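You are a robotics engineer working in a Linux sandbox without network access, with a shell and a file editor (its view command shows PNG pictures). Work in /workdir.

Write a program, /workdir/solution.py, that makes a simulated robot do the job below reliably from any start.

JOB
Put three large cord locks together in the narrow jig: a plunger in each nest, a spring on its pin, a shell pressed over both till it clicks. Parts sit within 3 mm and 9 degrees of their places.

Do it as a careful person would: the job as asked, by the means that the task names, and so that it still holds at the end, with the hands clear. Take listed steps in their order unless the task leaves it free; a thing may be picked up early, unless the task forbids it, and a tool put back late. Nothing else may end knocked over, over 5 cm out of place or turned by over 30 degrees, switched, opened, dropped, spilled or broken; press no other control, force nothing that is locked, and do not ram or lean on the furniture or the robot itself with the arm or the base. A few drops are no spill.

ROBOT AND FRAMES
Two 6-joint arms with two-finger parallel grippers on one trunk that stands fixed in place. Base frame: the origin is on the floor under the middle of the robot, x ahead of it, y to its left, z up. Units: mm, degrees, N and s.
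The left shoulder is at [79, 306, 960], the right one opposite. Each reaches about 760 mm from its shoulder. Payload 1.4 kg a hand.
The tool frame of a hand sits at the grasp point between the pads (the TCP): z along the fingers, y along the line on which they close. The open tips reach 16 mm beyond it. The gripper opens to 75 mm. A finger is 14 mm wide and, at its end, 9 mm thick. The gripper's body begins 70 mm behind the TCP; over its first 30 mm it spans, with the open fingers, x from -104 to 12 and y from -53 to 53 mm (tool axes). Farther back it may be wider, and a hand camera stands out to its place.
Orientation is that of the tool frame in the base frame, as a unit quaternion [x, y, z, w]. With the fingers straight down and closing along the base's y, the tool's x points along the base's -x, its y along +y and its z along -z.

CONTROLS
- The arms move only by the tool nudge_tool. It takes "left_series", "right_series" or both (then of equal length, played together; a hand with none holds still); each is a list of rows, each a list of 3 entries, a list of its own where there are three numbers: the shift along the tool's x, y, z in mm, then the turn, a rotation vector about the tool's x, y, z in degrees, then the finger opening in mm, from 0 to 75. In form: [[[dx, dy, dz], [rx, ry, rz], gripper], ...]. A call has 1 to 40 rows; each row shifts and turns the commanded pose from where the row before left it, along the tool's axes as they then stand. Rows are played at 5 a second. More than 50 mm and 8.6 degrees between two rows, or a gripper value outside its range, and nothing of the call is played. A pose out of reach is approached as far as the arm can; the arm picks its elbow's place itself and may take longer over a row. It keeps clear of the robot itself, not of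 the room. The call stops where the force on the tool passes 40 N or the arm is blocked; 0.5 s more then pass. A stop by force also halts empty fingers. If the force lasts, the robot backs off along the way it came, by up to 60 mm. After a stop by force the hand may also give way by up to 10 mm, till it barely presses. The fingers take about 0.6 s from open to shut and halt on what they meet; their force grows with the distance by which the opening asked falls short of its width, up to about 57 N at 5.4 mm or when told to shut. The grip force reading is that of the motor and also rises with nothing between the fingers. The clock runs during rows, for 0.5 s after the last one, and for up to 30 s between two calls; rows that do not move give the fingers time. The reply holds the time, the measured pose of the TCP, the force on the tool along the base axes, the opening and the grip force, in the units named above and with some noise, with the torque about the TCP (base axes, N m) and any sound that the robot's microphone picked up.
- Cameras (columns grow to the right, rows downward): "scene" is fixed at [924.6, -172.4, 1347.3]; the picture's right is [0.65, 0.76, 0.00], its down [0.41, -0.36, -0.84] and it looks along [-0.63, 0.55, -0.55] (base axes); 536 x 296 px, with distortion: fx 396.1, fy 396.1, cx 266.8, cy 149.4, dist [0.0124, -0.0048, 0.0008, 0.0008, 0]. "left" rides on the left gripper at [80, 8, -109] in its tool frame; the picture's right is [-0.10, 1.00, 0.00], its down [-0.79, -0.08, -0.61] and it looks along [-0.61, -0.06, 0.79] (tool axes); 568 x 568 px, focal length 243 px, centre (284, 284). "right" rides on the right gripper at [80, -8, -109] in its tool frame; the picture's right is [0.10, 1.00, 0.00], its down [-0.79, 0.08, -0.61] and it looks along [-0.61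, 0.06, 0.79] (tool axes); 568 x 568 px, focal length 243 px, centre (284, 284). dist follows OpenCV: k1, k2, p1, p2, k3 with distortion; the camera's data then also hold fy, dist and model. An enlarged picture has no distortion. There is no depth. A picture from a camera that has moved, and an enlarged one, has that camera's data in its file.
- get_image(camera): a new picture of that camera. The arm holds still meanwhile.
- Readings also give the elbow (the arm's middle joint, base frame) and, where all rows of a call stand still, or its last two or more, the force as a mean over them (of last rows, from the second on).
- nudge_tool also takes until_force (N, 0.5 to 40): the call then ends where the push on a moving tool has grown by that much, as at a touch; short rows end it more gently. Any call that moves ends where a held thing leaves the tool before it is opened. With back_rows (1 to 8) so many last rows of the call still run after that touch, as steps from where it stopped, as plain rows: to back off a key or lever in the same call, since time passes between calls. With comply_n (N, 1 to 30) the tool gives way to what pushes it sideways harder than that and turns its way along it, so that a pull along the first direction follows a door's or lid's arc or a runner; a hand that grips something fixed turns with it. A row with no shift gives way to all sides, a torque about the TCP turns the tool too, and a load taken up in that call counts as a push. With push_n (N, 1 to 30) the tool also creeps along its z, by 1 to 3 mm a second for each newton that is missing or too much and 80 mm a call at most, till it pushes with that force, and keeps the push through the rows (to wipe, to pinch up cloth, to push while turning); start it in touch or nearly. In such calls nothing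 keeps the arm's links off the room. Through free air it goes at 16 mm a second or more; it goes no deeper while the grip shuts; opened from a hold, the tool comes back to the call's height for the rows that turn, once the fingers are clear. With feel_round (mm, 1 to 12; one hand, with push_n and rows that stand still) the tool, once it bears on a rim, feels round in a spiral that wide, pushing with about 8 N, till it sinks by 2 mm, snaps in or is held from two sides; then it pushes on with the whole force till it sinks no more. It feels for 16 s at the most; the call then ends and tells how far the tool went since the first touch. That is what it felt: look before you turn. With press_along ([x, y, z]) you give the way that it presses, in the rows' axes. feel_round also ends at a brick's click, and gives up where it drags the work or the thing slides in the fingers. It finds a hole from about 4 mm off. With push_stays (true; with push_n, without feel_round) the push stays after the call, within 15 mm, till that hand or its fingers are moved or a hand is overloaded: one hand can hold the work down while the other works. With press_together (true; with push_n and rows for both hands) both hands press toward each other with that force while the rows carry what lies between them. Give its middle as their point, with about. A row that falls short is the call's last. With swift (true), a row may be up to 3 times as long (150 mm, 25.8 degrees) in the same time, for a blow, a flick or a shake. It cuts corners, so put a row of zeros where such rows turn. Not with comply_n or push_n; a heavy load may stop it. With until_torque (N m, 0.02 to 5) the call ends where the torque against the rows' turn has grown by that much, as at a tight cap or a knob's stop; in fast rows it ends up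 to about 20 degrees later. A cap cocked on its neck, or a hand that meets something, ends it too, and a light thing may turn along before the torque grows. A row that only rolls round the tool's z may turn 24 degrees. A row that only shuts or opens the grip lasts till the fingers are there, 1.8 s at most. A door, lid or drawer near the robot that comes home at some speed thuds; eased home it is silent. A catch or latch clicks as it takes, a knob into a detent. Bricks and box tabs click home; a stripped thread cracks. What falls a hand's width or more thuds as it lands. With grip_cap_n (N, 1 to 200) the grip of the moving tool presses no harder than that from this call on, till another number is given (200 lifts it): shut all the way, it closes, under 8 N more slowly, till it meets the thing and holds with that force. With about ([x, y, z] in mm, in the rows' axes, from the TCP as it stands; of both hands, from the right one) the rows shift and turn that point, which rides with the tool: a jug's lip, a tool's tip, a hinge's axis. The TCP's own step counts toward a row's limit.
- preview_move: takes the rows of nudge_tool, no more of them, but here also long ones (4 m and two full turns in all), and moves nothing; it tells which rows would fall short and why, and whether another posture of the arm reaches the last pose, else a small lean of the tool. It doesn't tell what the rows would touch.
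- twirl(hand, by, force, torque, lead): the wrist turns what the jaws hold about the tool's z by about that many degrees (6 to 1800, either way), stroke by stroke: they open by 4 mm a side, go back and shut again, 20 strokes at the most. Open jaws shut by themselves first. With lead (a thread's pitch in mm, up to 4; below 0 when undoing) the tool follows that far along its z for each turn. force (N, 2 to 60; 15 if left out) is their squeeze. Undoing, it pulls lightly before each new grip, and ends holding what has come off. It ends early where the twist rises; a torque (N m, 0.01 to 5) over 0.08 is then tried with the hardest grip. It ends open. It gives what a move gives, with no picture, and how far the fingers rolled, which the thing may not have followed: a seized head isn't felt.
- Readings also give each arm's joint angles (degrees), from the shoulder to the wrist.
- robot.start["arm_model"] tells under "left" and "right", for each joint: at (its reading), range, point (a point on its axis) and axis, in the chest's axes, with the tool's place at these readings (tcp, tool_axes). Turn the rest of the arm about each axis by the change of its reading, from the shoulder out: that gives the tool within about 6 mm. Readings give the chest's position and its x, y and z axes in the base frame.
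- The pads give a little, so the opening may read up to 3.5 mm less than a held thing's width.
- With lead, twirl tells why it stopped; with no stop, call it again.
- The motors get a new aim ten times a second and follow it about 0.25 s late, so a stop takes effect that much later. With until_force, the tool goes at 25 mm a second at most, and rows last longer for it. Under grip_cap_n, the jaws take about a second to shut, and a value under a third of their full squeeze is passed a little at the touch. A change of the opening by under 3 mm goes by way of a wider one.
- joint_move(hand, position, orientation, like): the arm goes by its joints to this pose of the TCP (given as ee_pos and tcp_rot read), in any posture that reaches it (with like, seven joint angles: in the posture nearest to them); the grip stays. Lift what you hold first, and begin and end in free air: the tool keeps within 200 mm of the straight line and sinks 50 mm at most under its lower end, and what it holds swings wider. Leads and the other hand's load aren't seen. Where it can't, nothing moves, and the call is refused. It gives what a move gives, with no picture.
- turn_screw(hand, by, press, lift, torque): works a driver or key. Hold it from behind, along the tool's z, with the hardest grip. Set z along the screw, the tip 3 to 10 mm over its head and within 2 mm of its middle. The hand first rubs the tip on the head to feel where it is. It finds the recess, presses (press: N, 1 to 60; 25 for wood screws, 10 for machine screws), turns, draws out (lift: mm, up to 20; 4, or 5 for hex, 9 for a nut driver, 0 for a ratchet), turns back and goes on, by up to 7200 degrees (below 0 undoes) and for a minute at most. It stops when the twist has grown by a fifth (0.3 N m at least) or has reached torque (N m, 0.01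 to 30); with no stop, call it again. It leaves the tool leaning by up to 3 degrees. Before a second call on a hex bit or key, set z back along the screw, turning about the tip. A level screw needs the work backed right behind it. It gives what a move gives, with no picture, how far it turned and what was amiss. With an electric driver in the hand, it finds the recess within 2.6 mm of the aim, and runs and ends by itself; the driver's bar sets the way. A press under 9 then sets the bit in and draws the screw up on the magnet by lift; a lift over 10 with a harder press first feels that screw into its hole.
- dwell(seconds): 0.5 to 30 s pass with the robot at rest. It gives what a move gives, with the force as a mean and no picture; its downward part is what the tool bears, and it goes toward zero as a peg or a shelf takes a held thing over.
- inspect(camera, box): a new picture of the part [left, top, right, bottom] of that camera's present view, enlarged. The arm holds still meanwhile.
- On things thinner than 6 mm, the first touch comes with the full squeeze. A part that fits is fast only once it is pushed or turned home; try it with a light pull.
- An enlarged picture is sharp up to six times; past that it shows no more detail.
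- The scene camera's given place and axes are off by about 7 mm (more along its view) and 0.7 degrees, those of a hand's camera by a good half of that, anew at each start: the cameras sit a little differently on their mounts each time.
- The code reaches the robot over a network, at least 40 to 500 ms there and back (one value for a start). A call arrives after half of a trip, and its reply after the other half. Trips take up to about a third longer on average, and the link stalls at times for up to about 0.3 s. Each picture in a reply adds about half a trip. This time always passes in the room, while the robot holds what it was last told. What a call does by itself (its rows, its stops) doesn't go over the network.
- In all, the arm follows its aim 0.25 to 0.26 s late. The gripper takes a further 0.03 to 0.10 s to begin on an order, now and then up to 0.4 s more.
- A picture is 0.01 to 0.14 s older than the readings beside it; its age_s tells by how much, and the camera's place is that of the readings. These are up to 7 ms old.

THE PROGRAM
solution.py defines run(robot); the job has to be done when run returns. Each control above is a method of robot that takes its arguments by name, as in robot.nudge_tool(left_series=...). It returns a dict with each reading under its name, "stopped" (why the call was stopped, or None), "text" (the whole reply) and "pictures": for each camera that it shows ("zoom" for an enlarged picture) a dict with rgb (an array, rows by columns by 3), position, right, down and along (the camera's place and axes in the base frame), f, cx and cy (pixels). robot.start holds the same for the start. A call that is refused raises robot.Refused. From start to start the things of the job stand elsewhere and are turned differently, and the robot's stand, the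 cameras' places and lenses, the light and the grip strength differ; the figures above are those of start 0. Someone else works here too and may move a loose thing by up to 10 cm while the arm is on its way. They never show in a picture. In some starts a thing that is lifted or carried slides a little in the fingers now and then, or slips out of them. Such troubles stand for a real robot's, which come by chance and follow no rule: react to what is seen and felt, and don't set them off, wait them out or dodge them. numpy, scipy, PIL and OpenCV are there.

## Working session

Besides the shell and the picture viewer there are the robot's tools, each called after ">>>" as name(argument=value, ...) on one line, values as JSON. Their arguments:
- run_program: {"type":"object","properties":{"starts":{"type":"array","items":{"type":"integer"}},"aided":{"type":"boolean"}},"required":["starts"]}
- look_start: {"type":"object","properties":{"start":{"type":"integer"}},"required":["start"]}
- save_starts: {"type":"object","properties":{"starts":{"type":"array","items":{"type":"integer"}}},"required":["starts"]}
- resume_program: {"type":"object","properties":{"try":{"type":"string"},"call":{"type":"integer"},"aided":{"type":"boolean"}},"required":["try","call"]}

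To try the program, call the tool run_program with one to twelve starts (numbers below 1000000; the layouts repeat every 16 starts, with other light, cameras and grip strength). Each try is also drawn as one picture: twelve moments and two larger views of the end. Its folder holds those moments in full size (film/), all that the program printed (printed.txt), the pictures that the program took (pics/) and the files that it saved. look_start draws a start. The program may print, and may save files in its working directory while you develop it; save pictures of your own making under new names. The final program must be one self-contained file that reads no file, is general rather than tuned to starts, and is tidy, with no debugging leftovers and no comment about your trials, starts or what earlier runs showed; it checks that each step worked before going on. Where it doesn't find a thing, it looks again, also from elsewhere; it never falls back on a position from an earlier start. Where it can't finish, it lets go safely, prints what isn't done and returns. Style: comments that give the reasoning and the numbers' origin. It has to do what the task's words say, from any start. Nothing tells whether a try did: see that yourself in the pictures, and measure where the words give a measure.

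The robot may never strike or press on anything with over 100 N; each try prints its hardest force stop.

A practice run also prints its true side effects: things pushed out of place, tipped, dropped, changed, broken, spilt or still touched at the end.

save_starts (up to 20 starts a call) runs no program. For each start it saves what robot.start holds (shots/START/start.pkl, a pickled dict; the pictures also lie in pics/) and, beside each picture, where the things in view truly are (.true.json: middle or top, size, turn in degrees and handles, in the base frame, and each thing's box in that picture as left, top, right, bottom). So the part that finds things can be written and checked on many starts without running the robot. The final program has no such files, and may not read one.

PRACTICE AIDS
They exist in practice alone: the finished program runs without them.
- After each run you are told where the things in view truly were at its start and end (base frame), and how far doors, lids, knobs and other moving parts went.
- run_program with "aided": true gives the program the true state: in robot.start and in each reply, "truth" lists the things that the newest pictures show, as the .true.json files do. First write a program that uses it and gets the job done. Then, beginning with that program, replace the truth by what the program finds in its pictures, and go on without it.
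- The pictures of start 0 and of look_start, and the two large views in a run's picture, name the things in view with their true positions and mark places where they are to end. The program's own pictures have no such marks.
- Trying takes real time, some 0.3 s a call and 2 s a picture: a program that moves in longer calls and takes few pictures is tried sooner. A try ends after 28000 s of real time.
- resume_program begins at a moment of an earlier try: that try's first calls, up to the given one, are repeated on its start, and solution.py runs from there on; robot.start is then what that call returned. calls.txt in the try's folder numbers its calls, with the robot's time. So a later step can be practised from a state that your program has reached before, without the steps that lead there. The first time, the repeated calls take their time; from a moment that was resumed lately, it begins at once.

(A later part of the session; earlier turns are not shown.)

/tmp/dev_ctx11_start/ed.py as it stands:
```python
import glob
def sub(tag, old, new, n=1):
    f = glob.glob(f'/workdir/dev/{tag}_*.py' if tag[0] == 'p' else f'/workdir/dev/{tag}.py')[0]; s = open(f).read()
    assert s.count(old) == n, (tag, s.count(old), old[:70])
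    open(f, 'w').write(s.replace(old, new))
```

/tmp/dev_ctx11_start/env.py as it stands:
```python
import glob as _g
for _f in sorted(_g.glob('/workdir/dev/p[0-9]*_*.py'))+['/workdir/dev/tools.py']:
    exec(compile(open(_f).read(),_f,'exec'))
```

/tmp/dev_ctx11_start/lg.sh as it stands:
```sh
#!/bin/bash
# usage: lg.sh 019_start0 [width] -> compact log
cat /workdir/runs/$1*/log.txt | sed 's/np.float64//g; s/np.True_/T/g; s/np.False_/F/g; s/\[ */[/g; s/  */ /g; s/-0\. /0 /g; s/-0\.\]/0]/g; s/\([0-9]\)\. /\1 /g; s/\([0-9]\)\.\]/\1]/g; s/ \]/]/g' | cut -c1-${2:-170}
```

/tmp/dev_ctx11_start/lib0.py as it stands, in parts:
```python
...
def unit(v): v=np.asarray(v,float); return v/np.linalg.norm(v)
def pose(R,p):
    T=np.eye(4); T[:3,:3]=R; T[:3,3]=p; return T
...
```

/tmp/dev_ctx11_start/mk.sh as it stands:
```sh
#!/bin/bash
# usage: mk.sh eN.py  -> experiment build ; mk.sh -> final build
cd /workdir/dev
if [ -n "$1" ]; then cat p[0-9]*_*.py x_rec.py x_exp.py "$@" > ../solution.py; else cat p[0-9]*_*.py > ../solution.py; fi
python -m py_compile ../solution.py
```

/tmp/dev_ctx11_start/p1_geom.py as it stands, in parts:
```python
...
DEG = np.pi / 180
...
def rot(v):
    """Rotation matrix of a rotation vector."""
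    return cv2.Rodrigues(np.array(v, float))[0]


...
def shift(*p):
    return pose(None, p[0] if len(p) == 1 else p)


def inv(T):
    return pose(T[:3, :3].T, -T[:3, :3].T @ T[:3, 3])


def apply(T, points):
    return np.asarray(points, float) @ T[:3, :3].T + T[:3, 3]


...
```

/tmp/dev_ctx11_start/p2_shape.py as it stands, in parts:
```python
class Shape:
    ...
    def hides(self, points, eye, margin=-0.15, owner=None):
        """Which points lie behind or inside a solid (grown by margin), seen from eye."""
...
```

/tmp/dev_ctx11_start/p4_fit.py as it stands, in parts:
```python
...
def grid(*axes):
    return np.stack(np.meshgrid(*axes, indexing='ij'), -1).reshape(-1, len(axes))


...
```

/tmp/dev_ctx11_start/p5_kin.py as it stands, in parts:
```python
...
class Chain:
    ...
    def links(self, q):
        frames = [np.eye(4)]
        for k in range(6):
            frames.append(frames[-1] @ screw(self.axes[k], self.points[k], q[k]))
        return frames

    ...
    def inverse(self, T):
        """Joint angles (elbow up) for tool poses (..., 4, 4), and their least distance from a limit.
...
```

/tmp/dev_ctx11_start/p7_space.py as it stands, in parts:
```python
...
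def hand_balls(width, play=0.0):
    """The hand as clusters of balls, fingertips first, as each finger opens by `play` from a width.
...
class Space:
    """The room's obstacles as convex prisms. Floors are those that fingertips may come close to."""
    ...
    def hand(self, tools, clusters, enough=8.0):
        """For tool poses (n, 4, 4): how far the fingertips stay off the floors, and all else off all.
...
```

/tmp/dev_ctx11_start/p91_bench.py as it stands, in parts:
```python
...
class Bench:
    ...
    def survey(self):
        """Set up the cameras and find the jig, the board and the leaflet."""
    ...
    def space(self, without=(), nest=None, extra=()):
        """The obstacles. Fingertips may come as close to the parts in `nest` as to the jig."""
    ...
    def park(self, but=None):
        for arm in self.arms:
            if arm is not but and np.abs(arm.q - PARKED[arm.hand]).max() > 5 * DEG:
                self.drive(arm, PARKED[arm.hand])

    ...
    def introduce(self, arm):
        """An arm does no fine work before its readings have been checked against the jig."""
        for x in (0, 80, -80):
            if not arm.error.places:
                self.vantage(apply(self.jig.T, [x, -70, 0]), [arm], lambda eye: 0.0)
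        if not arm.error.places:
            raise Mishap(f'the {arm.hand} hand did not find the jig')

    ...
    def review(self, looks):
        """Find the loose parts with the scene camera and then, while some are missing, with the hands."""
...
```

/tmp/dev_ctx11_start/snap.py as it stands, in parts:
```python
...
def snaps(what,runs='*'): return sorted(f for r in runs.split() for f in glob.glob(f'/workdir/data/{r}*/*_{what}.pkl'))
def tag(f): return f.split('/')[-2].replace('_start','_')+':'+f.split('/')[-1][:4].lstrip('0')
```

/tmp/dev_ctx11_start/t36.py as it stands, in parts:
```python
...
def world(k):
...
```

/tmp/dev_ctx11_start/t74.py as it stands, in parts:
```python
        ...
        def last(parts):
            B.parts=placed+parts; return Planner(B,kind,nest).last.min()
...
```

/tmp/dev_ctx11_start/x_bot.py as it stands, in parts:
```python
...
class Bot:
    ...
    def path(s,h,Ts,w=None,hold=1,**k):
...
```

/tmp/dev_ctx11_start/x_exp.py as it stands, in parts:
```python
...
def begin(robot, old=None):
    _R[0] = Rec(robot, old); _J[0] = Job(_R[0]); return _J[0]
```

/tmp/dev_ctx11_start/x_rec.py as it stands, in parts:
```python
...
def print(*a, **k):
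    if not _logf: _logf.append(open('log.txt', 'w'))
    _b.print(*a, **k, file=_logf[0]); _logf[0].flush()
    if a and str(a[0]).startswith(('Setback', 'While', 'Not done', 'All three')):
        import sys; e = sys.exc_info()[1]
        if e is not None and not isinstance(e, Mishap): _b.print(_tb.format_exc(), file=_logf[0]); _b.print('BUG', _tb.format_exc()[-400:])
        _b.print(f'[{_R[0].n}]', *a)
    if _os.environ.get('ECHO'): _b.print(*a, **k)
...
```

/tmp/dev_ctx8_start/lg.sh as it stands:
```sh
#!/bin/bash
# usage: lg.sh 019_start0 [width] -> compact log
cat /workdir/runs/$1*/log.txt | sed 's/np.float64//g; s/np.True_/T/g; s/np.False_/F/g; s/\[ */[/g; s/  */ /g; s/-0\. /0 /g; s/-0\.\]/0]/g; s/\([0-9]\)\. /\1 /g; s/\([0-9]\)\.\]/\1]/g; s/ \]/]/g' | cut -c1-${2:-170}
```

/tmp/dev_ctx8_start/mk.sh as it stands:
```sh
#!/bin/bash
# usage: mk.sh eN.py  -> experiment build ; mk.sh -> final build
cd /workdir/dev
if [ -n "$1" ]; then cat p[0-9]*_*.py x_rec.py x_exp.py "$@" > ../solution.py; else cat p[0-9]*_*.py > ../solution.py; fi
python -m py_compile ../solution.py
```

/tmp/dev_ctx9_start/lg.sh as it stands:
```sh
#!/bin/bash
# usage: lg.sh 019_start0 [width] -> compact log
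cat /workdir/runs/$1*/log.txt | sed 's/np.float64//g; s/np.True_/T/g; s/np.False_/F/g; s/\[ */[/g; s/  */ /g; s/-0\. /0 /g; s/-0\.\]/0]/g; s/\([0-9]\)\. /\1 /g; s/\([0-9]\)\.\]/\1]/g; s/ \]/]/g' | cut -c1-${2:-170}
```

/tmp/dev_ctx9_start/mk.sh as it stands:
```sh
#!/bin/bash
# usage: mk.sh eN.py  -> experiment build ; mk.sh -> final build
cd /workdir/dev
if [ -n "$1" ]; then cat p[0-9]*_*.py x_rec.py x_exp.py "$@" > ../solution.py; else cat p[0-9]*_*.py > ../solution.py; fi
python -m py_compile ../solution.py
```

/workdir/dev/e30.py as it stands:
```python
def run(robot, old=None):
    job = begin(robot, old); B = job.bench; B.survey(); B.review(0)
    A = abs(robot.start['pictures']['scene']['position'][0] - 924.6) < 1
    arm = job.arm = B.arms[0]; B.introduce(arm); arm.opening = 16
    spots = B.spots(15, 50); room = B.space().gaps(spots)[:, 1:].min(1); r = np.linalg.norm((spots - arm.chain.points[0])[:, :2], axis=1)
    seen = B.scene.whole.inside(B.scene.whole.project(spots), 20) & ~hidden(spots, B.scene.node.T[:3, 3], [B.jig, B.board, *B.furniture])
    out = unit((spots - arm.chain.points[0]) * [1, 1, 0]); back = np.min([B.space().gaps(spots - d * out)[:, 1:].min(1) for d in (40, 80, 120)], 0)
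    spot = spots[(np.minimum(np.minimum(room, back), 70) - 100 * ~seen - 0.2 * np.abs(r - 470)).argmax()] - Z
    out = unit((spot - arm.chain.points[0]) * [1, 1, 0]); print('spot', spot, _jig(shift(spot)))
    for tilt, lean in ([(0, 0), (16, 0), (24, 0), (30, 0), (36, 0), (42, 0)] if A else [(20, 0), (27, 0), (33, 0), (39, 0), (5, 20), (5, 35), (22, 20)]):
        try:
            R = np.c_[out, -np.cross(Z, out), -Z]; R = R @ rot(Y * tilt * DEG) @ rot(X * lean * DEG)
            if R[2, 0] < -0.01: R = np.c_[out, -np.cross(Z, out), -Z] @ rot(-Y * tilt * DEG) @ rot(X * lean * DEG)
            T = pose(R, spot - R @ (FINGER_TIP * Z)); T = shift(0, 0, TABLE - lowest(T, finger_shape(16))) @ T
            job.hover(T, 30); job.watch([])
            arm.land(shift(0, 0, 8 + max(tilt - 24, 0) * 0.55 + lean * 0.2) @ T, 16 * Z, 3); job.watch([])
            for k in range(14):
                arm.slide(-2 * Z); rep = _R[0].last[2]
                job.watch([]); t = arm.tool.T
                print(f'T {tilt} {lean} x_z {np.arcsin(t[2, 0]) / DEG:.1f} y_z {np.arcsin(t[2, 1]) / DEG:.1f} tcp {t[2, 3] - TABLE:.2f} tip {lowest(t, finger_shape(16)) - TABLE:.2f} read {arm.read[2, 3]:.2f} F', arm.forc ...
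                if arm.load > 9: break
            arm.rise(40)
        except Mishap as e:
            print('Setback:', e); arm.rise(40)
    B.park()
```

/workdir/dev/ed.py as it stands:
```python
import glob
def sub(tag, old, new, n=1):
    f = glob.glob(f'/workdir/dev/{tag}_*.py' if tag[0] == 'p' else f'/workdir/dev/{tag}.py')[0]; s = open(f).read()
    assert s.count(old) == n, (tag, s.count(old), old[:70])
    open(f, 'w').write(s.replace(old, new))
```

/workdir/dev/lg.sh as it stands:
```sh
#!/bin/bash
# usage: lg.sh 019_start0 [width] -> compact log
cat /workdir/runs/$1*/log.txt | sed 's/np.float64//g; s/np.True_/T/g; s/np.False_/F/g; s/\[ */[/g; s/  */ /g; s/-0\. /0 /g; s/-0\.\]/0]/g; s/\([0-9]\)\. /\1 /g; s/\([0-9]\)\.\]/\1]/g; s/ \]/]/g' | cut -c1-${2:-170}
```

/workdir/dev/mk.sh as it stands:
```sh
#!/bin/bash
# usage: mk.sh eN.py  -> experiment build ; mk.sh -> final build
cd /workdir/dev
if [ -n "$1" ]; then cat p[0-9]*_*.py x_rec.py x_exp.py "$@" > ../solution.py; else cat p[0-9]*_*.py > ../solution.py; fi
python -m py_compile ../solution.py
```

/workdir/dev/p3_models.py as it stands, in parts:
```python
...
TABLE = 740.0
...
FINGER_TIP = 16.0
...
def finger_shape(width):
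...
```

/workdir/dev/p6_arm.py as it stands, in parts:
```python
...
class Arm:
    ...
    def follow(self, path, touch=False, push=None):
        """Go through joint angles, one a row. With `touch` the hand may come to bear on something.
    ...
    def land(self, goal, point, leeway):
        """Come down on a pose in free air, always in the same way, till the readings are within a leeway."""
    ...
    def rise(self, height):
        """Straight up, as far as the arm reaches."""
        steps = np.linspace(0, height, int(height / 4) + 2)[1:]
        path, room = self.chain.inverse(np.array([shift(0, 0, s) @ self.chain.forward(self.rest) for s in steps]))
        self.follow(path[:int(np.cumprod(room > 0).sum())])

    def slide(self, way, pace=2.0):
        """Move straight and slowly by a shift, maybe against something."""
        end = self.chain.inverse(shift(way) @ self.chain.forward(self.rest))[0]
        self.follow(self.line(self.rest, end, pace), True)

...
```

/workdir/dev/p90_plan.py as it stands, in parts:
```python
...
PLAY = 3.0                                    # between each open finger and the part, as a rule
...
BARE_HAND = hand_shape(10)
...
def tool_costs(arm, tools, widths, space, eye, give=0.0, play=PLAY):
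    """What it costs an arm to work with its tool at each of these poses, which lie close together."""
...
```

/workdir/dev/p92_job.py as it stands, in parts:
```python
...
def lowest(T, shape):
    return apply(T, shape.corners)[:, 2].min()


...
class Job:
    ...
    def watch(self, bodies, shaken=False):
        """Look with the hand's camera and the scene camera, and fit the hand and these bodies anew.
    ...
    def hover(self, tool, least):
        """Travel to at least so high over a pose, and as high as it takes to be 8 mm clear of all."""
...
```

```bash
cd /workdir/dev; cat > /tmp/e1.py <<'E'
from ed import sub
sub('p6', """        self.follow(path[:int(np.cumprod(room > 0).sum())])
""", """        self.follow([self.rest, *path[np.cumprod(room > 0) > 0]])
""")
E
PYTHONPATH=. python /tmp/e1.py
python - <<'E'
s=open('e30.py').read()
old=s[s.index("            R = np.c_[out"):s.index("            job.hover")]
new='''            Ts = []
            for yaw in np.arange(0, 360, 10) * DEG:
                R = rot(Z * yaw) @ np.c_[-X, Y, -Z] @ rot(-Y * tilt * DEG) @ rot(X * lean * DEG)
                if R[2, 0] < -0.01: R = rot(Z * yaw) @ np.c_[-X, Y, -Z] @ rot(Y * tilt * DEG) @ rot(X * lean * DEG)
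                T = pose(R, spot - R @ (FINGER_TIP * Z)); Ts.append(shift(0, 0, TABLE - lowest(T, finger_shape(16))) @ T)
            Ts = np.array(Ts); q, room = arm.chain.inverse(Ts); sp = B.space(); sp2 = Space([], sp.planes[1:])
            toward = unit(B.scene.node.T[:3, 3] - spot); eyes = ((B.scene.node.T[:3, 3] - Ts[:, :3, 3])[:, None] @ Ts[:, :3, :3])[:, 0]
            merit = np.minimum(room / DEG, 20) + np.minimum(sp2.hand(Ts, hand_balls(16), 30).min(0), sp.links(arm.chain, q)) - 20 * BARE_HAND.hides(eyes, np.array([0, 0, FINGER_TIP + 4]), 1.0) - 200 * (room < 8 * DEG)
            T = Ts[merit.argmax()]; print('q', (q[merit.argmax()] / DEG).round(), merit.max())
'''
open('e30.py','w').write(s.replace(old,new))
E
./mk.sh e30.py
cat > v8.py <<'E'
from t36 import *
for k in (0,1):
    job=world(k); B=job.bench; arm=B.arms[0]
    src=open('e30.py').read().split('\n')
    exec('\n'.join(l[4:] for l in src[4:8]))
    print(spot)
    for tilt,lean in [(0,0),(24,0),(42,0),(5,35),(22,20)]:
        i=[n for n,l in enumerate(src) if 'Ts = []' in l][0]
        exec('\n'.join(l[12:] for l in src[i:i+9])); print(T[2,:3].round(2))
E
sed -i 's/\[4:8\]/[4:8]/' v8.py; OMP_NUM_THREADS=1 timeout 300 python v8.py
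```

```text
[599.36 206.17 739.99]
q [  5.  83.  21.  77.  90. 105.] 35.25198805476175
[ 0.  0. -1.]
q [-2. 73. 47. 56. 66. 99.] 31.197442230296446
[ 0.41  0.   -0.91]
q [ 26.  77.  49.  51. 132. -95.] 22.62098639065404
[ 0.67  0.   -0.74]
q [-3. 66. 62. 32. 60. 44.] 38.60302089685928
[ 0.09 -0.57 -0.82]
q [  0.  54.  89.  12.  73. 108.] 19.29565676437239
[ 0.37 -0.32 -0.87]
[513.64 319.42 740.  ]
q [-8. 53. 80. 47. 90. 92.] 26.026984763042957
[ 0.  0. -1.]
q [ 11.  67.  60.  62. 112. -67.] 11.245045765982468
[ 0.41  0.   -0.91]
q [ 17.  57.  93.  28. 132. -93.] -9.163537054159416
[ 0.67  0.   -0.74]
q [-10.  37. 127. -19.  86.  93.] 15.707460477122236
[ 0.09 -0.57 -0.82]
q [  13.   65.   65.   64.  116. -100.] 0.8217346259297216
[ 0.37 -0.32 -0.87]
```

```bash
cd /workdir/dev; sed -i 's/- 200 \* (room < 8 \* DEG)/- 200 * (room < 8 * DEG) - 2 * np.maximum(50 - q[:, 2] \/ DEG, 0)/; s/- 0.2 \* np.abs(r - 470)/- 0.4 * np.abs(r - 450)/' e30.py; sed -i 's/for k in (0,1)/for k in (0,)/' v8.py; OMP_NUM_THREADS=1 timeout 300 python v8.py; ./mk.sh e30.py
```

```text
[509.29 220.79 740.  ]
q [ 9. 65. 56. 59. 90.  9.] 15.749396837688806
[ 0.  0. -1.]
q [-4. 52. 90. 36. 66. 96.] 21.72955362613276
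[ 0.41  0.   -0.91]
q [-9. 75. 55. 67. 51. 65.] 5.499863153104599
[ 0.67  0.   -0.74]
q [  4.  37. 127. -20.  88.  96.] 28.098036099891743
[ 0.09 -0.57 -0.82]
q [ -4.  43. 111.   6.  68.  94.] 20.257714027188786
[ 0.37 -0.32 -0.87]
```

>>> run_program(starts=[0,16])

```text
start 0: the program ran to its end; ended at 195 s after 181 calls; force stops 1, the hardest at 42 N; side effects: none; picture: runs/031_start0/film.png
truly, at the start (base frame, mm): large lock plunger middle [222.0, 362.0, 752.0], turned -124.0 degrees; large lock plunger middle [480.0, 336.0, 761.0], turned -63.0 degrees; large lock plunger middle [681.0, 369.0, 752.0], turned 119.0 degrees; large lock shell middle [612.0, 408.0, 754.0], turned -77.0 degrees; large lock shell middle [380.0, 417.0, 754.0], turned 70.0 degrees; large lock shell middle [412.0, 207.0, 754.0], turned 105.0 degrees; lock parts board middle [462.0, 328.0, 756.0], turned 0.0 degrees; leaflet middle [455.0, 608.0, 873.0], turned -2.0 degrees; buckle socket half middle [113.0, 328.0, 746.0], turned 2.0 degrees; buckle prong half middle [115.0, 234.0, 746.0], turned -8.0 degrees
truly, at the end (base frame, mm): large lock plunger middle [222.0, 362.0, 752.0], turned -124.0 degrees; large lock spring middle [513.0, 182.0, 748.0], turned -180.0 degrees; large lock plunger middle [481.0, 335.0, 761.0], turned -61.0 degrees; large lock spring middle [453.0, 229.0, 748.0], turned 167.0 degrees; large lock plunger middle [681.0, 369.0, 752.0], turned 119.0 degrees; large lock spring middle [431.0, 408.0, 748.0], turned 160.0 degrees; large lock shell middle [612.0, 408.0, 754.0], turned -77.0 degrees; large lock shell middle [380.0, 417.0, 754.0], turned 70.0 degrees; large lock shell middle [412.0, 207.0, 754.0],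 turned 105.0 degrees; leaflet middle [455.0, 608.0, 873.0], turned -2.0 degrees; buckle socket half middle [113.0, 328.0, 746.0], turned 2.0 degrees; leaflet middle [-25.0, 659.0, 873.0], turned 0.0 degrees; buckle prong half middle [115.0, 234.0, 746.0], turned -8.0 degrees; lock parts board middle [463.0, 327.0, 756.0], turned 0.0 degrees
[129] Setback: the left arm was stopped: stopped in row 7 (left hand): the force on the tool passed its limit at 42 N (the readings are from after the stop); the commanded pose is now the measured one

start 16: the program ran to its end; ended at 303 s after 210 calls; force stops 3, the hardest at 41 N; side effects: none; picture: runs/031_start16/film.png
truly, at the start (base frame, mm): large lock plunger middle [222.0, 362.0, 752.0], turned -124.0 degrees; large lock plunger middle [480.0, 336.0, 761.0], turned -63.0 degrees; large lock plunger middle [681.0, 370.0, 752.0], turned 119.0 degrees; large lock spring middle [431.0, 408.0, 748.0], turned 160.0 degrees; large lock shell middle [612.0, 408.0, 754.0], turned -77.0 degrees; large lock shell middle [380.0, 417.0, 754.0], turned 70.0 degrees; large lock shell middle [411.0, 207.0, 754.0], turned 105.0 degrees; leaflet middle [454.0, 608.0, 873.0], turned -2.0 degrees; buckle socket half middle [113.0, 328.0, 746.0], turned 2.0 degrees; buckle prong half middle [114.0, 234.0, 746.0], turned -8.0 degrees; lock parts board middle [462.0, 328.0, 756.0], turned 0.0 degrees; leaflet middle [-25.0, 659.0, 873.0], turned 0.0 degrees
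truly, at the end (base frame, mm): large lock plunger middle [222.0, 362.0, 752.0], turned -124.0 degrees; large lock spring middle [513.0, 183.0, 748.0], turned 180.0 degrees; large lock plunger middle [481.0, 334.0, 761.0], turned -63.0 degrees; large lock plunger middle [681.0, 370.0, 752.0], turned 119.0 degrees; large lock spring middle [431.0, 408.0, 748.0], turned 160.0 degrees; large lock shell middle [612.0, 408.0, 754.0], turned -77.0 degrees; large lock shell middle [380.0, 417.0, 754.0], turned 70.0 degrees; large lock shell middle [411.0, 207.0, 754.0], turned 105.0 degrees; leaflet middle [454.0, 608.0, 873.0], turned -2.0 degrees; buckle socket half middle [113.0, 328.0, 746.0], turned 2.0 degrees; leaflet middle [-25.0, 659.0, 873.0], turned 0.0 degrees; buckle socket half middle [21.0, 328.0, 746.0], turned 8.0 degrees; buckle prong half middle [114.0, 234.0, 746.0], turned -8.0 degrees; lock parts board middle [463.0, 327.0, 756.0], turned 0.0 degrees
[62] Setback: the left arm was stopped: stopped in row 3 (left hand): the force on the tool passed its limit at 40 N (the readings are from after the stop); the commanded pose is now the measured one
[79] Setback: the left arm was stopped: stopped in row 3 (left hand): the force on the tool passed its limit at 41 N (the readings are from after the stop); the commanded pose is now the measured one
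[86] Setback: the left arm was stopped: stopped in row 8 (left hand): the force on the tool passed its limit at 40 N (the readings are from after the stop); the commanded pose is now the measured one
```

```bash
cd /workdir/dev; for r in 031_start0 031_start16; do ./lg.sh $r 150 | grep "^T\|^q\|^spot\|Setb" | awk '/^T/{k=$2" "$3; a[k]=a[k]"\n"$0; n[k]++; if(!(k in o)){o[k]=++c; ord[c]=k}} !/^T/{print} END{for(i=1;i<=c;i++){m=split(a[ord[i]],L,"\n"); for(j=(m>5?m-3:2);j<=m;j++) print L[j]}}'; done
```

```text
spot [507.42 220.33 740] [55 -244 0]
q [9 64 57 58 90 9] 16.46032207466257
q [-2 51 89 38 74 99] 26.717256536846115
q [-4 52 90 35 66 96] 21.722397292093422
q [-6 54 90 34 60 94] 16.67738389558304
q [-8 62 77 47 54 80] 14.659248664025267
Setback: the left arm was stopped: stopped in row 7 (left hand): the force on the tool passed its limit at 42 N (the readings are from after the stop)
q [-9 74 56 66 51 66] 5.499115928677938
T 0 0 x_z 0.1 y_z 0.6 tcp 17.81 tip 1.69 read 757.03 F [-6.6 0.4 4.4] M [0.03 -0.05 -0.02]
T 0 0 x_z 0.1 y_z 0.5 tcp 17.67 tip 1.58 read 756.26 F [-3.7 0.8 7.8] M [0.05 -0.04 -0.07]
T 0 0 x_z 0.2 y_z 0.4 tcp 17.70 tip 1.60 read 756.06 F [-8.7 0.8 9.3] M [0.1 -0.07 -0.01]
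T 0 0 x_z 0.2 y_z 0.2 tcp 17.60 tip 1.56 read 755.70 F [7.2 -0.9 12.8] M [0.14 0 -0.05]
T 16 0 x_z 15.7 y_z -0.7 tcp 18.34 tip 1.44 read 758.68 F [2 1.6 2.7] M [-0.1 -0.14 -0.01]
T 16 0 x_z 15.9 y_z -0.8 tcp 17.99 tip 1.08 read 758.20 F [0.8 1.6 6.9] M [-0.1 -0.13 -0.06]
T 16 0 x_z 16.2 y_z -0.8 tcp 18.31 tip 1.39 read 758.18 F [0.6 1.5 7.5] M [-0.12 -0.13 -0.03]
T 16 0 x_z 16.4 y_z -0.9 tcp 17.34 tip 0.41 read 757.36 F [-8.8 2 11.1] M [-0.05 -0.15 0.02]
T 24 0 x_z 23.5 y_z -0.3 tcp 24.50 tip 7.71 read 765.20 F [3.4 0.8 9.7] M [-0.15 -1.38 -0.05]
T 24 0 x_z 23.5 y_z -0.3 tcp 24.34 tip 7.55 read 764.70 F [-1.1 -0.5 13] M [-0.1 -1.4 -0.08]
T 30 0 x_z 30.1 y_z 0.8 tcp 30.05 tip 13.49 read 768.90 F [-2.5 1.2 30.1] M [-0.07 -3.32 -0.3]
T 30 0 x_z 30.2 y_z 0.8 tcp 30.15 tip 13.60 read 768.19 F [-0.9 3.3 32.4] M [-0.06 -3.71 -0.31]
T 30 0 x_z 30.0 y_z 0.9 tcp 29.43 tip 12.85 read 767.68 F [-2 4.2 34.6] M [-0.03 -3.86 -0.4]
T 30 0 x_z 30.0 y_z 0.9 tcp 29.25 tip 12.68 read 767.27 F [-3.6 2.7 38] M [-0.06 -4.07 -0.42]
T 42 0 x_z 44.2 y_z -0.2 tcp 38.41 tip 23.30 read 780.95 F [-0.6 4.1 25.8] M [-0.59 -2.25 0.16]
T 42 0 x_z 44.3 y_z 0.1 tcp 37.57 tip 22.48 read 779.86 F [4.9 6.1 25.2] M [-0.77 -2.47 0.19]
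T 42 0 x_z 44.4 y_z 0.1 tcp 37.83 tip 22.75 read 779.47 F [0 3.3 27.8] M [-0.73 -2.66 0.2]
T 42 0 x_z 44.4 y_z 0.1 tcp 37.87 tip 22.79 read 778.88 F [-0.2 4.9 28.1] M [-0.75 -2.84 0.19]
spot [512.96 218.46 740] [55 -244 0]
q [-3 52 88 37 70 98] 25.62114984740015
q [-5 54 88 35 63 96] 19.87919685937601
Setback: the left arm was stopped: stopped in row 3 (left hand): the force on the tool passed its limit at 40 N (the readings are from after the stop)
q [-7 56 88 34 57 94] 17.37082057806681
Setback: the left arm was stopped: stopped in row 3 (left hand): the force on the tool passed its limit at 41 N (the readings are from after the stop)
q [-9 58 88 33 51 92] 12.356960495564602
Setback: the left arm was stopped: stopped in row 8 (left hand): the force on the tool passed its limit at 40 N (the readings are from after the stop)
q [3 40 110 10 86 95] 11.209067450417614
q [4 37 126 -19 88 96] 8.097681033687053
q [26 62 72 57 118 -108] 8.21230600922567
T 20 0 x_z 19.8 y_z -0.8 tcp 20.12 tip 3.20 read 759.43 F [-0.7 0.1 2.8] M [-0.05 -0.07 -0.05]
T 20 0 x_z 19.9 y_z -0.8 tcp 19.82 tip 2.90 read 758.72 F [-7.3 0.1 5.9] M [0.11 -0.24 -0.02]
T 20 0 x_z 20.2 y_z -0.8 tcp 19.68 tip 2.76 read 758.50 F [-6.9 -1.2 9.4] M [0.06 -0.34 -0.04]
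T 20 0 x_z 20.4 y_z -0.8 tcp 19.74 tip 2.82 read 758.19 F [-7.4 -0.1 12.2] M [0.15 -0.66 -0.08]
T 33 0 x_z 33.2 y_z 1.1 tcp 33.62 tip 17.24 read 772.58 F [-1.9 0.1 39.7] M [-0.1 -4.26 -0.51]
T 5 20 x_z 5.9 y_z -19.8 tcp 22.40 tip 3.43 read 757.59 F [-8.5 2.1 15.6] M [-0.26 -0.2 -0.02]
T 5 20 x_z 6.0 y_z -19.8 tcp 22.31 tip 3.34 read 757.14 F [-10.7 3.9 18.8] M [-0.3 -0.29 -0.01]
T 5 20 x_z 6.2 y_z -19.7 tcp 22.65 tip 3.68 read 756.64 F [-11.2 4.8 24.5] M [-0.39 -0.34 -0.01]
T 5 20 x_z 6.5 y_z -19.6 tcp 22.76 tip 3.78 read 756.33 F [-13.2 5.5 28.3] M [-0.33 -0.34 -0.01]
T 5 35 x_z 4.8 y_z -34.2 tcp 24.48 tip 5.11 read 759.06 F [-4.2 -0.7 5.5] M [-0.07 -0.08 -0.01]
T 5 35 x_z 5.0 y_z -34.2 tcp 24.32 tip 4.93 read 758.31 F [-8.2 0.9 10.3] M [-0.2 -0.16 -0.01]
T 5 35 x_z 5.3 y_z -34.1 tcp 23.62 tip 4.22 read 758.14 F [-10.2 2.4 16.1] M [-0.29 -0.25 -0.01]
T 5 35 x_z 5.4 y_z -34.0 tcp 23.53 tip 4.13 read 757.60 F [-12.6 3.1 19.6] M [-0.33 -0.28 -0.01]
T 22 20 x_z 23.0 y_z -19.1 tcp 16.80 tip -2.30 read 757.36 F [-6.7 0.7 10.7] M [-0.24 -0.3 0.04]
T 22 20 x_z 23.2 y_z -19.4 tcp 16.87 tip -2.24 read 757.20 F [-7 -0.2 12] M [-0.3 -0.4 0.07]
T 22 20 x_z 23.7 y_z -19.6 tcp 17.09 tip -2.01 read 757.17 F [-7.4 -1.6 14.1] M [-0.3 -0.41 0.03]
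T 22 20 x_z 24.3 y_z -19.8 tcp 17.34 tip -1.75 read 756.63 F [-2.2 -5.7 18.1] M [-0.35 -0.59 0.07]
```

```bash
cd /workdir/dev; cat > e31.py <<'E'
def run(robot, old=None):
    job = begin(robot, old); B = job.bench; B.survey(); B.review(0)
    A = abs(robot.start['pictures']['scene']['position'][0] - 924.6) < 1
    arm = job.arm = B.arms[0]; B.introduce(arm); arm.opening = 16
    J = B.jig.T
    R = J[:3, :3] @ (np.c_[-Y, -X, -Z] if A else np.c_[-X, Y, -Z])
    def at(d, z): return pose(R, apply(J, [0 if A else 20, -320 - d, z]))
    job.hover(at(0, 26), 30); job.watch([])
    arm.land(at(0, 24), 16 * Z, 3); job.watch([])
    for d in ((-3, 2, 6, 10, 14, 18, 22, 27, 32, 38, 44, 52, 60, 68, 76, 85, 94, 102, 108) if A else (8, 14, 18, 21, 24, 28, 32, 38, 44, 50, 56)):
        try:
            now = apply(inv(J), arm.tool.T[:3, 3])
            arm.slide(J[:3, :3] @ [0, -320 - d - now[1], 0], 6)
            for k in range(40):
                arm.slide(-2 * Z)
                if arm.load > 5: break
            rep = _R[0].last[2]; job.watch([]); t = inv(J) @ arm.tool.T
            edge = np.array([t[0, 3], -320, 0])
            print(f'T {d} steps {k} edge in tool', apply(inv(t), edge).round(1), 'tilt', (np.arcsin(t[2, :2]) / DEG).round(1), 'F', arm.force, 'M', (arm.tool.T[:3, :3].T @ rep['left_ft_torque']).round(2))
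            arm.rise(9)
        except Mishap as e:
            print('Setback:', e); arm.rise(20)
    arm.rise(120)
    B.park()
E
./mk.sh e31.py; cat > v8.py <<'E'
from t36 import *
job=world(0); B=job.bench; arm=B.arms[0]; J=B.jig.T
for R,x in ((np.c_[-Y,-X,-Z],0),(np.c_[-X,Y,-Z],20)):
  for d,z in ((0,26),(100,-50)):
    T=pose(J[:3,:3]@R,apply(J,[x,-320-d,z])); q,room=arm.chain.inverse(T); sp=B.space()
    print(T[:3,3].round(),(q/DEG).round(),room/DEG, Space([],sp.planes[1:]).hand(T[None],hand_balls(16),60).min())
E
OMP_NUM_THREADS=1 timeout 300 python v8.py
```

```text
[455. 145. 766.] [ 16.  44.  95.  41.  90. 106.] 11.965077980972824 14.868055970607092
[455.  45. 690.] [ 28.  61.  81.  38.  90. 118.] -0.4275054888503699 26.099308527230615
[475. 145. 766.] [19. 60. 65. 56. 90. 19.] 32.05854153615859 12.96925700162317
[475.  45. 690.] [29. 82. 37. 61. 90. 29.] 26.798208928131732 60.0
```

```bash
cd /workdir/dev; sed -i 's/\[0 if A else 20, -320 - d, z\]/[85 if A else 10, -320 - d, z]/' e31.py; sed -i 's/(np.c_\[-Y,-X,-Z\],0),(np.c_\[-X,Y,-Z\],20)/(np.c_[-Y,-X,-Z],85),(np.c_[-X,Y,-Z],10)/' v8.py; OMP_NUM_THREADS=1 timeout 300 python v8.py; ./mk.sh e31.py
```

```text
[540. 145. 766.] [ 13.  62.  60.  58.  90. 103.] 14.700760893886576 12.619147187202039
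[540.  45. 690.] [ 24.  82.  38.  61.  90. 114.] 4.000622626756795 26.099308519831933
[465. 145. 766.] [19. 57. 69. 54. 90. 19.] 34.3425495550297 15.035517317428113
[465.  45. 690.] [30. 78. 45. 57. 90. 30.] 31.092107129282205 60.0
```

>>> run_program(starts=[0,16])

```text
start 0: the program ran to its end; ended at 305 s after 282 calls; force stops 0; side effects: none; picture: runs/032_start0/film.png
truly, at the start (base frame, mm): large lock plunger middle [222.0, 362.0, 752.0], turned -124.0 degrees; large lock plunger middle [480.0, 336.0, 761.0], turned -63.0 degrees; large lock plunger middle [681.0, 369.0, 752.0], turned 119.0 degrees; large lock shell middle [612.0, 408.0, 754.0], turned -77.0 degrees; large lock shell middle [380.0, 417.0, 754.0], turned 70.0 degrees; large lock shell middle [412.0, 207.0, 754.0], turned 105.0 degrees; lock parts board middle [462.0, 328.0, 756.0], turned 0.0 degrees; leaflet middle [455.0, 608.0, 873.0], turned -2.0 degrees; buckle socket half middle [113.0, 328.0, 746.0], turned 2.0 degrees; buckle prong half middle [115.0, 234.0, 746.0], turned -8.0 degrees
truly, at the end (base frame, mm): large lock plunger middle [222.0, 362.0, 752.0], turned -124.0 degrees; large lock spring middle [513.0, 182.0, 748.0], turned -180.0 degrees; large lock plunger middle [480.0, 336.0, 761.0], turned -63.0 degrees; large lock spring middle [453.0, 229.0, 748.0], turned 167.0 degrees; large lock plunger middle [681.0, 369.0, 752.0], turned 119.0 degrees; large lock shell middle [612.0, 408.0, 754.0], turned -77.0 degrees; large lock shell middle [380.0, 417.0, 754.0], turned 70.0 degrees; large lock shell middle [412.0, 207.0, 754.0], turned 105.0 degrees; leaflet middle [455.0, 608.0, 873.0], turned -2.0 degrees; buckle socket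 half middle [113.0, 328.0, 746.0], turned 2.0 degrees; leaflet middle [-25.0, 659.0, 873.0], turned 0.0 degrees; buckle prong half middle [115.0, 234.0, 746.0], turned -8.0 degrees; lock parts board middle [462.0, 328.0, 756.0], turned 0.0 degrees

start 16: the program ran to its end; ended at 341 s after 244 calls; force stops 0; side effects: none; picture: runs/032_start16/film.png
truly, at the start (base frame, mm): large lock plunger middle [222.0, 362.0, 752.0], turned -124.0 degrees; large lock plunger middle [480.0, 336.0, 761.0], turned -63.0 degrees; large lock plunger middle [681.0, 370.0, 752.0], turned 119.0 degrees; large lock spring middle [431.0, 408.0, 748.0], turned 160.0 degrees; large lock shell middle [612.0, 408.0, 754.0], turned -77.0 degrees; large lock shell middle [380.0, 417.0, 754.0], turned 70.0 degrees; large lock shell middle [411.0, 207.0, 754.0], turned 105.0 degrees; leaflet middle [454.0, 608.0, 873.0], turned -2.0 degrees; buckle socket half middle [113.0, 328.0, 746.0], turned 2.0 degrees; buckle prong half middle [114.0, 234.0, 746.0], turned -8.0 degrees; lock parts board middle [462.0, 328.0, 756.0], turned 0.0 degrees; leaflet middle [-25.0, 659.0, 873.0], turned 0.0 degrees
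truly, at the end (base frame, mm): large lock plunger middle [222.0, 362.0, 752.0], turned -124.0 degrees; large lock spring middle [513.0, 183.0, 748.0], turned -180.0 degrees; large lock plunger middle [480.0, 336.0, 761.0], turned -63.0 degrees; large lock spring middle [453.0, 229.0, 748.0], turned 167.0 degrees; large lock plunger middle [681.0, 370.0, 752.0], turned 119.0 degrees; large lock shell middle [612.0, 408.0, 754.0], turned -77.0 degrees; large lock shell middle [380.0, 417.0, 754.0], turned 70.0 degrees; large lock shell middle [411.0, 207.0, 754.0], turned 105.0 degrees; leaflet middle [454.0, 608.0, 873.0], turned -2.0 degrees; buckle socket half middle [113.0, 328.0, 746.0], turned 2.0 degrees; leaflet middle [-25.0, 659.0, 873.0], turned 0.0 degrees; buckle prong half middle [114.0, 234.0, 746.0], turned -8.0 degrees; lock parts board middle [462.0, 328.0, 756.0], turned 0.0 degrees
```

```bash
cd /workdir/dev; for r in 032_start0 032_start16; do ./lg.sh $r 150 | grep "^T\|Setb"; done
```

```text
T -3 steps 4 edge in tool [2.5 0 19.2] tilt [-0.1 -0.1] F [2.8 0.1 8.5] M [-0.14 -0.09 0.01]
T 2 steps 3 edge in tool [-2 0 19.4] tilt [-0.1 -0.1] F [-2.1 0.7 7.5] M [-0.13 -0.09 0.07]
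T 6 steps 10 edge in tool [-5.9 0 7] tilt [0 0.2] F [-8.2 2.3 8.8] M [0 -0.11 -0.05]
T 10 steps 3 edge in tool [-10 -0.1 7.1] tilt [0.2 0.2] F [-5.6 1.4 8.2] M [-0.08 -0.13 0]
T 14 steps 3 edge in tool [-14.1 0 7.3] tilt [0.2 0.3] F [0 0 8] M [-0.15 -0.18 0.02]
T 18 steps 4 edge in tool [-17.5 0 7.5] tilt [0.3 0] F [2 -0.8 8] M [-0.15 -0.23 0]
T 22 steps 3 edge in tool [-21.7 -0.1 6.9] tilt [0.3 0.1] F [-3.5 1.4 7.5] M [-0.11 -0.18 -0.01]
T 27 steps 4 edge in tool [-26.5 0 7.2] tilt [0.4 0] F [4.3 -0.1 8.3] M [-0.16 -0.35 0.04]
T 32 steps 13 edge in tool [-33.2 0 -11.3] tilt [0.5 -0.2] F [-8 3.2 10] M [-0.16 -0.33 0.02]
T 38 steps 2 edge in tool [-36.9 -0.1 -10.6] tilt [0.9 0] F [6.1 -1.6 8] M [-0.25 -0.4 0.04]
T 44 steps 4 edge in tool [-45 0 -11.2] tilt [1 0.2] F [-1.7 0.2 7.7] M [-0.22 -0.37 0.08]
T 52 steps 13 edge in tool [-51.2 0 -28.5] tilt [0.9 0.2] F [-8.5 1.6 10.3] M [-0.02 -0.67 -0.13]
T 60 steps 3 edge in tool [-57.7 0 -28.6] tilt [0.8 -0.2] F [6 -3.2 9.3] M [-0.26 -1.05 0.05]
T 68 steps 5 edge in tool [-68.8 -0.1 -31.3] tilt [1.3 -0.1] F [-8.6 2.6 10.2] M [-0.14 -0.61 -0.01]
T 76 steps 3 edge in tool [-75.2 -0.1 -31.2] tilt [1.7 0.2] F [-8.6 3 7.6] M [-0.13 -0.41 -0.05]
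T 85 steps 11 edge in tool [-85.2 -0.4 -45.2] tilt [1.6 -0.1] F [5.5 -3.6 8.2] M [-0.42 -1.07 0.01]
T 94 steps 16 edge in tool [-93.1 -0.6 -71.3] tilt [2 -0.6] F [-7.3 3.2 8] M [0.15 -0.52 -0.08]
T 102 steps 6 edge in tool [-98.2 -1.3 -79.4] tilt [2.9 -1] F [-7.9 1.4 7.8] M [0.22 -0.68 -0.08]
T 108 steps 39 edge in tool [-100.7 -1.5 -152.8] tilt [3.3 -0.6] F [-6.9 3.6 4.9] M [0 -0.05 0.02]
T 8 steps 4 edge in tool [0 7.4 20.1] tilt [0 0.5] F [-3.2 1.4 9.5] M [-0.04 0.04 0]
T 14 steps 3 edge in tool [0 15.2 20.4] tilt [0.1 0.4] F [-3.5 2.3 7.6] M [-0.11 0.05 0.06]
T 18 steps 17 edge in tool [-0.1 18.4 -7.2] tilt [-0.2 0.3] F [-0.3 0 8.1] M [-0.13 0.1 -0.03]
T 21 steps 4 edge in tool [0 22.2 -7.1] tilt [0.3 0.5] F [-7 2.1 7.1] M [-0.13 -0.03 -0.01]
T 24 steps 15 edge in tool [0 25.3 -29.7] tilt [0.1 0.4] F [-2.2 0.7 8.7] M [-0.08 0 -0.01]
T 28 steps 4 edge in tool [0.1 29.4 -29.8] tilt [-0.1 0.3] F [2.3 -1.4 9.4] M [-0.25 0.12 0.1]
T 32 steps 18 edge in tool [0.3 33.6 -60.1] tilt [0.4 0.5] F [-7.7 3.4 8.5] M [-0.15 -0.18 -0.01]
T 38 steps 4 edge in tool [0.5 39.5 -60.1] tilt [0.4 0.5] F [-5.6 2.8 8.6] M [-0.25 -0.13 -0.01]
T 44 steps 3 edge in tool [0.1 46.1 -59.9] tilt [0.1 0.5] F [-7.6 1.6 7.7] M [-0.22 -0.16 -0.02]
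T 50 steps 39 edge in tool [2.3 53 -133.6] tilt [0.9 0.7] F [-8.1 4.2 5.1] M [-0.04 -0.04 0.03]
T 56 steps 39 edge in tool [4.9 54.1 -200.6] tilt [1.4 0.6] F [-1.8 0.5 3.2] M [-0.04 -0.05 0.01]
```

```bash
cd /workdir/dev; cp -r /workdir/dev /tmp/dev_ctx12_start 2>/dev/null; cat > /tmp/e2.py <<'E'
from ed import sub
sub('p7', """# What a finger touches is stouter than it looks: 14 mm wide and 9 thick at its end, which is rounded.
# Rows: the tool's z, then the finger's least and greatest x and its outer face's distance from the pad.
FINGER_BULK = np.array([(-50, -64, 7.5, 23.5), (-12.8, -30.5, 7, 13), (14, -7, 7, 9.5), (17.4, -4.2, 4.2, 9)])
""", """# What a finger touches is stouter than it looks: felt on a table's edge, it widens in steps from a rounded end.
# Rows: the tool's z at a step, then the least and greatest x behind it and the outer face's distance from the pad.
FINGER_BULK = np.array([(-47, -91, 12, 26), (-30, -80, 7.5, 25), (-11.5, -51, 7.5, 17), (5.5, -32, 7, 10.5),
                        (14, -7, 7, 9.5), (17.4, -4.2, 4.2, 9)])
""")
sub('p7', """    for stations in ((17.4, 14, 11.5, 9, 6, 3), (0, -4, -8, -12.8, -18), (-24, -31, -38, -44, -50)):
        points = []
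        for z in stations:
            back, front, outer = (np.interp(z, FINGER_BULK[:, 0], column) for column in FINGER_BULK.T[1:])
            sides = width / 2 + np.linspace(0, outer + play, 4)
            points.append(grid(np.linspace(back, front, 3 if z > 5 else 5), np.r_[sides, -sides], [z]))
        groups.append(np.concatenate(points))
    for x in ((-104, -90, -75), (-60, -46, -32), (-17, -3, 12)):
        groups.append(np.r_[grid(x, np.linspace(-53, 53, 9), [-70]), grid(x[::2], [-53, 0, 53], [-100])])
""", """    for stations in ((17.4, 14, 10, 5.5), (0, -6, -11.5, -20), (-30, -38), (-47, -54)):
        points = []
        for z in stations:
            _, back, front, outer = FINGER_BULK[np.searchsorted(FINGER_BULK[:, 0], z)]
            # Far from the tips there is more room to spare, so the balls may lie farther apart.
            apart = 5.5 if z > 0 else 8 if z > -25 else 13
            sides = width / 2 + np.linspace(0, outer + play, int((outer + play) / apart) + 2)
            points.append(grid(np.linspace(back, front, int((front - back) / apart) + 1 + (z > 5.5)),
                               np.r_[sides, -sides], [z]))
        groups.append(np.concatenate(points))
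    for x in ((-104, -90, -75), (-60, -46, -32), (-17, -3, 12)):
        groups.append(np.r_[grid(x, np.linspace(-53, 53, 9), [-62]), grid(x[::2], [-53, 0, 53], [-100])])
""")
sub('p90', """def tool_costs(arm, tools, widths, space, eye, give=0.0, play=PLAY):
    \"\"\"What it costs an arm to work with its tool at each of these poses, which lie close together.\"\"\"
""", """def tool_costs(arm, tools, widths, space, eye, give=0.0, play=PLAY, shut=np.inf):
    \"\"\"What it costs an arm to work with its tool at each of these poses, which lie close together.

    The fingers open by `play` from their widths, and may close as far as `shut`.
    \"\"\"
""")
sub('p90', """            floor, rest = space.hand(tools[widths == width], hand_balls(width, play))
""", """            inner = min(width, shut)
            floor, rest = space.hand(tools[widths == width], hand_balls(inner, play + (width - inner) / 2))
""")
sub('p90', """tool_costs(arm, tools, spans, space, self.eye, 0.1, play))""", """tool_costs(arm, tools, spans, space, self.eye, 0.1, play, 2 * part.kind.half[1]))""")
E
PYTHONPATH=. python /tmp/e2.py; cat > v8.py <<'E'
from snap import *
print([len(c[0]) for c in hand_balls(12,3.0)])
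fs=snaps('*','029_start37'); print([tag(f)+f.split('_')[-1][:-4] for f in fs][:200])
E
OMP_NUM_THREADS=1 timeout 300 python v8.py
```

```text
[152, 188, 112, 128, 33, 33, 33, 4, 3]
['029_37:11review', '029_37:25note', '029_37:29confirm', '029_37:34watch', '029_37:37watch', '029_37:41watch', '029_37:45watch', '029_37:48watch', '029_37:51watch', '029_37:54watch', '029_37:58watch', '029_37:61watch', '029_37:65examine', '029_37:69confirm', '029_37:76watch', '029_37:79watch', '029_37:82watch', '029_37:86watch', '029_37:90watch', '029_37:93watch', '029_37:97watch', '029_37:100watch', '029_37:104watch', '029_37:107watch', '029_37:111watch', '029_37:115watch', '029_37:119watch', '029_37:122watch', '029_37:125watch', '029_37:129watch', '029_37:132watch', '029_37:135watch', '029_37:139watch', '029_37:142watch', '029_37:146watch', '029_37:151watch', '029_37:154watch', '029_37:158watch', '029_37:163watch', '029_37:167watch', '029_37:171watch', '029_37:174watch', '029_37:178examine', '029_37:182confirm', '029_37:187watch', '029_37:190watch', '029_37:193watch', '029_37:197watch', '029_37:201watch', '029_37:204watch', '029_37:208watch', '029_37:212watch', '029_37:215watch', '029_37:218watch', '029_37:221watch', '029_37:224watch', '029_37:231examine', '029_37:235confirm', '029_37:240watch', '029_37:243watch', '029_37:247watch', '029_37:251watch', '029_37:255watch', '029_37:258watch', '029_37:262examine', '029_37:265review', '029_37:280note', '029_37:281review', '029_37:295note', '029_37:296review', '029_37:310note', '029_37:311review', '029_37:325note', '029_37:326review', '029_37:340note', '029_37:342confirm', '029_37:349watch', '029_37:352watch', '029_37:355watch', '029_37:359watch', '029_37:363watch', '029_37:367watch', '029_37:370watch', '029_37:373watch', '029_37:377examine', '029_37:381confirm',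 '029_37:386watch', '029_37:389watch', '029_37:393watch', '029_37:397watch', '029_37:400watch', '029_37:405confirm', '029_37:411confirm', '029_37:416watch', '029_37:420watch', '029_37:423watch', '029_37:427watch', '029_37:431watch', '029_37:434watch', '029_37:440watch', '029_37:443watch', '029_37:447watch', '029_37:449watch', '029_37:452watch', '029_37:456watch', '029_37:459watch', '029_37:462watch', '029_37:465watch', '029_37:472examine', '029_37:475review', '029_37:490note', '029_37:491review', '029_37:505note', '029_37:506review', '029_37:520note', '029_37:521review', '029_37:535note', '029_37:536review', '029_37:550note', '029_37:551review', '029_37:565note']
```

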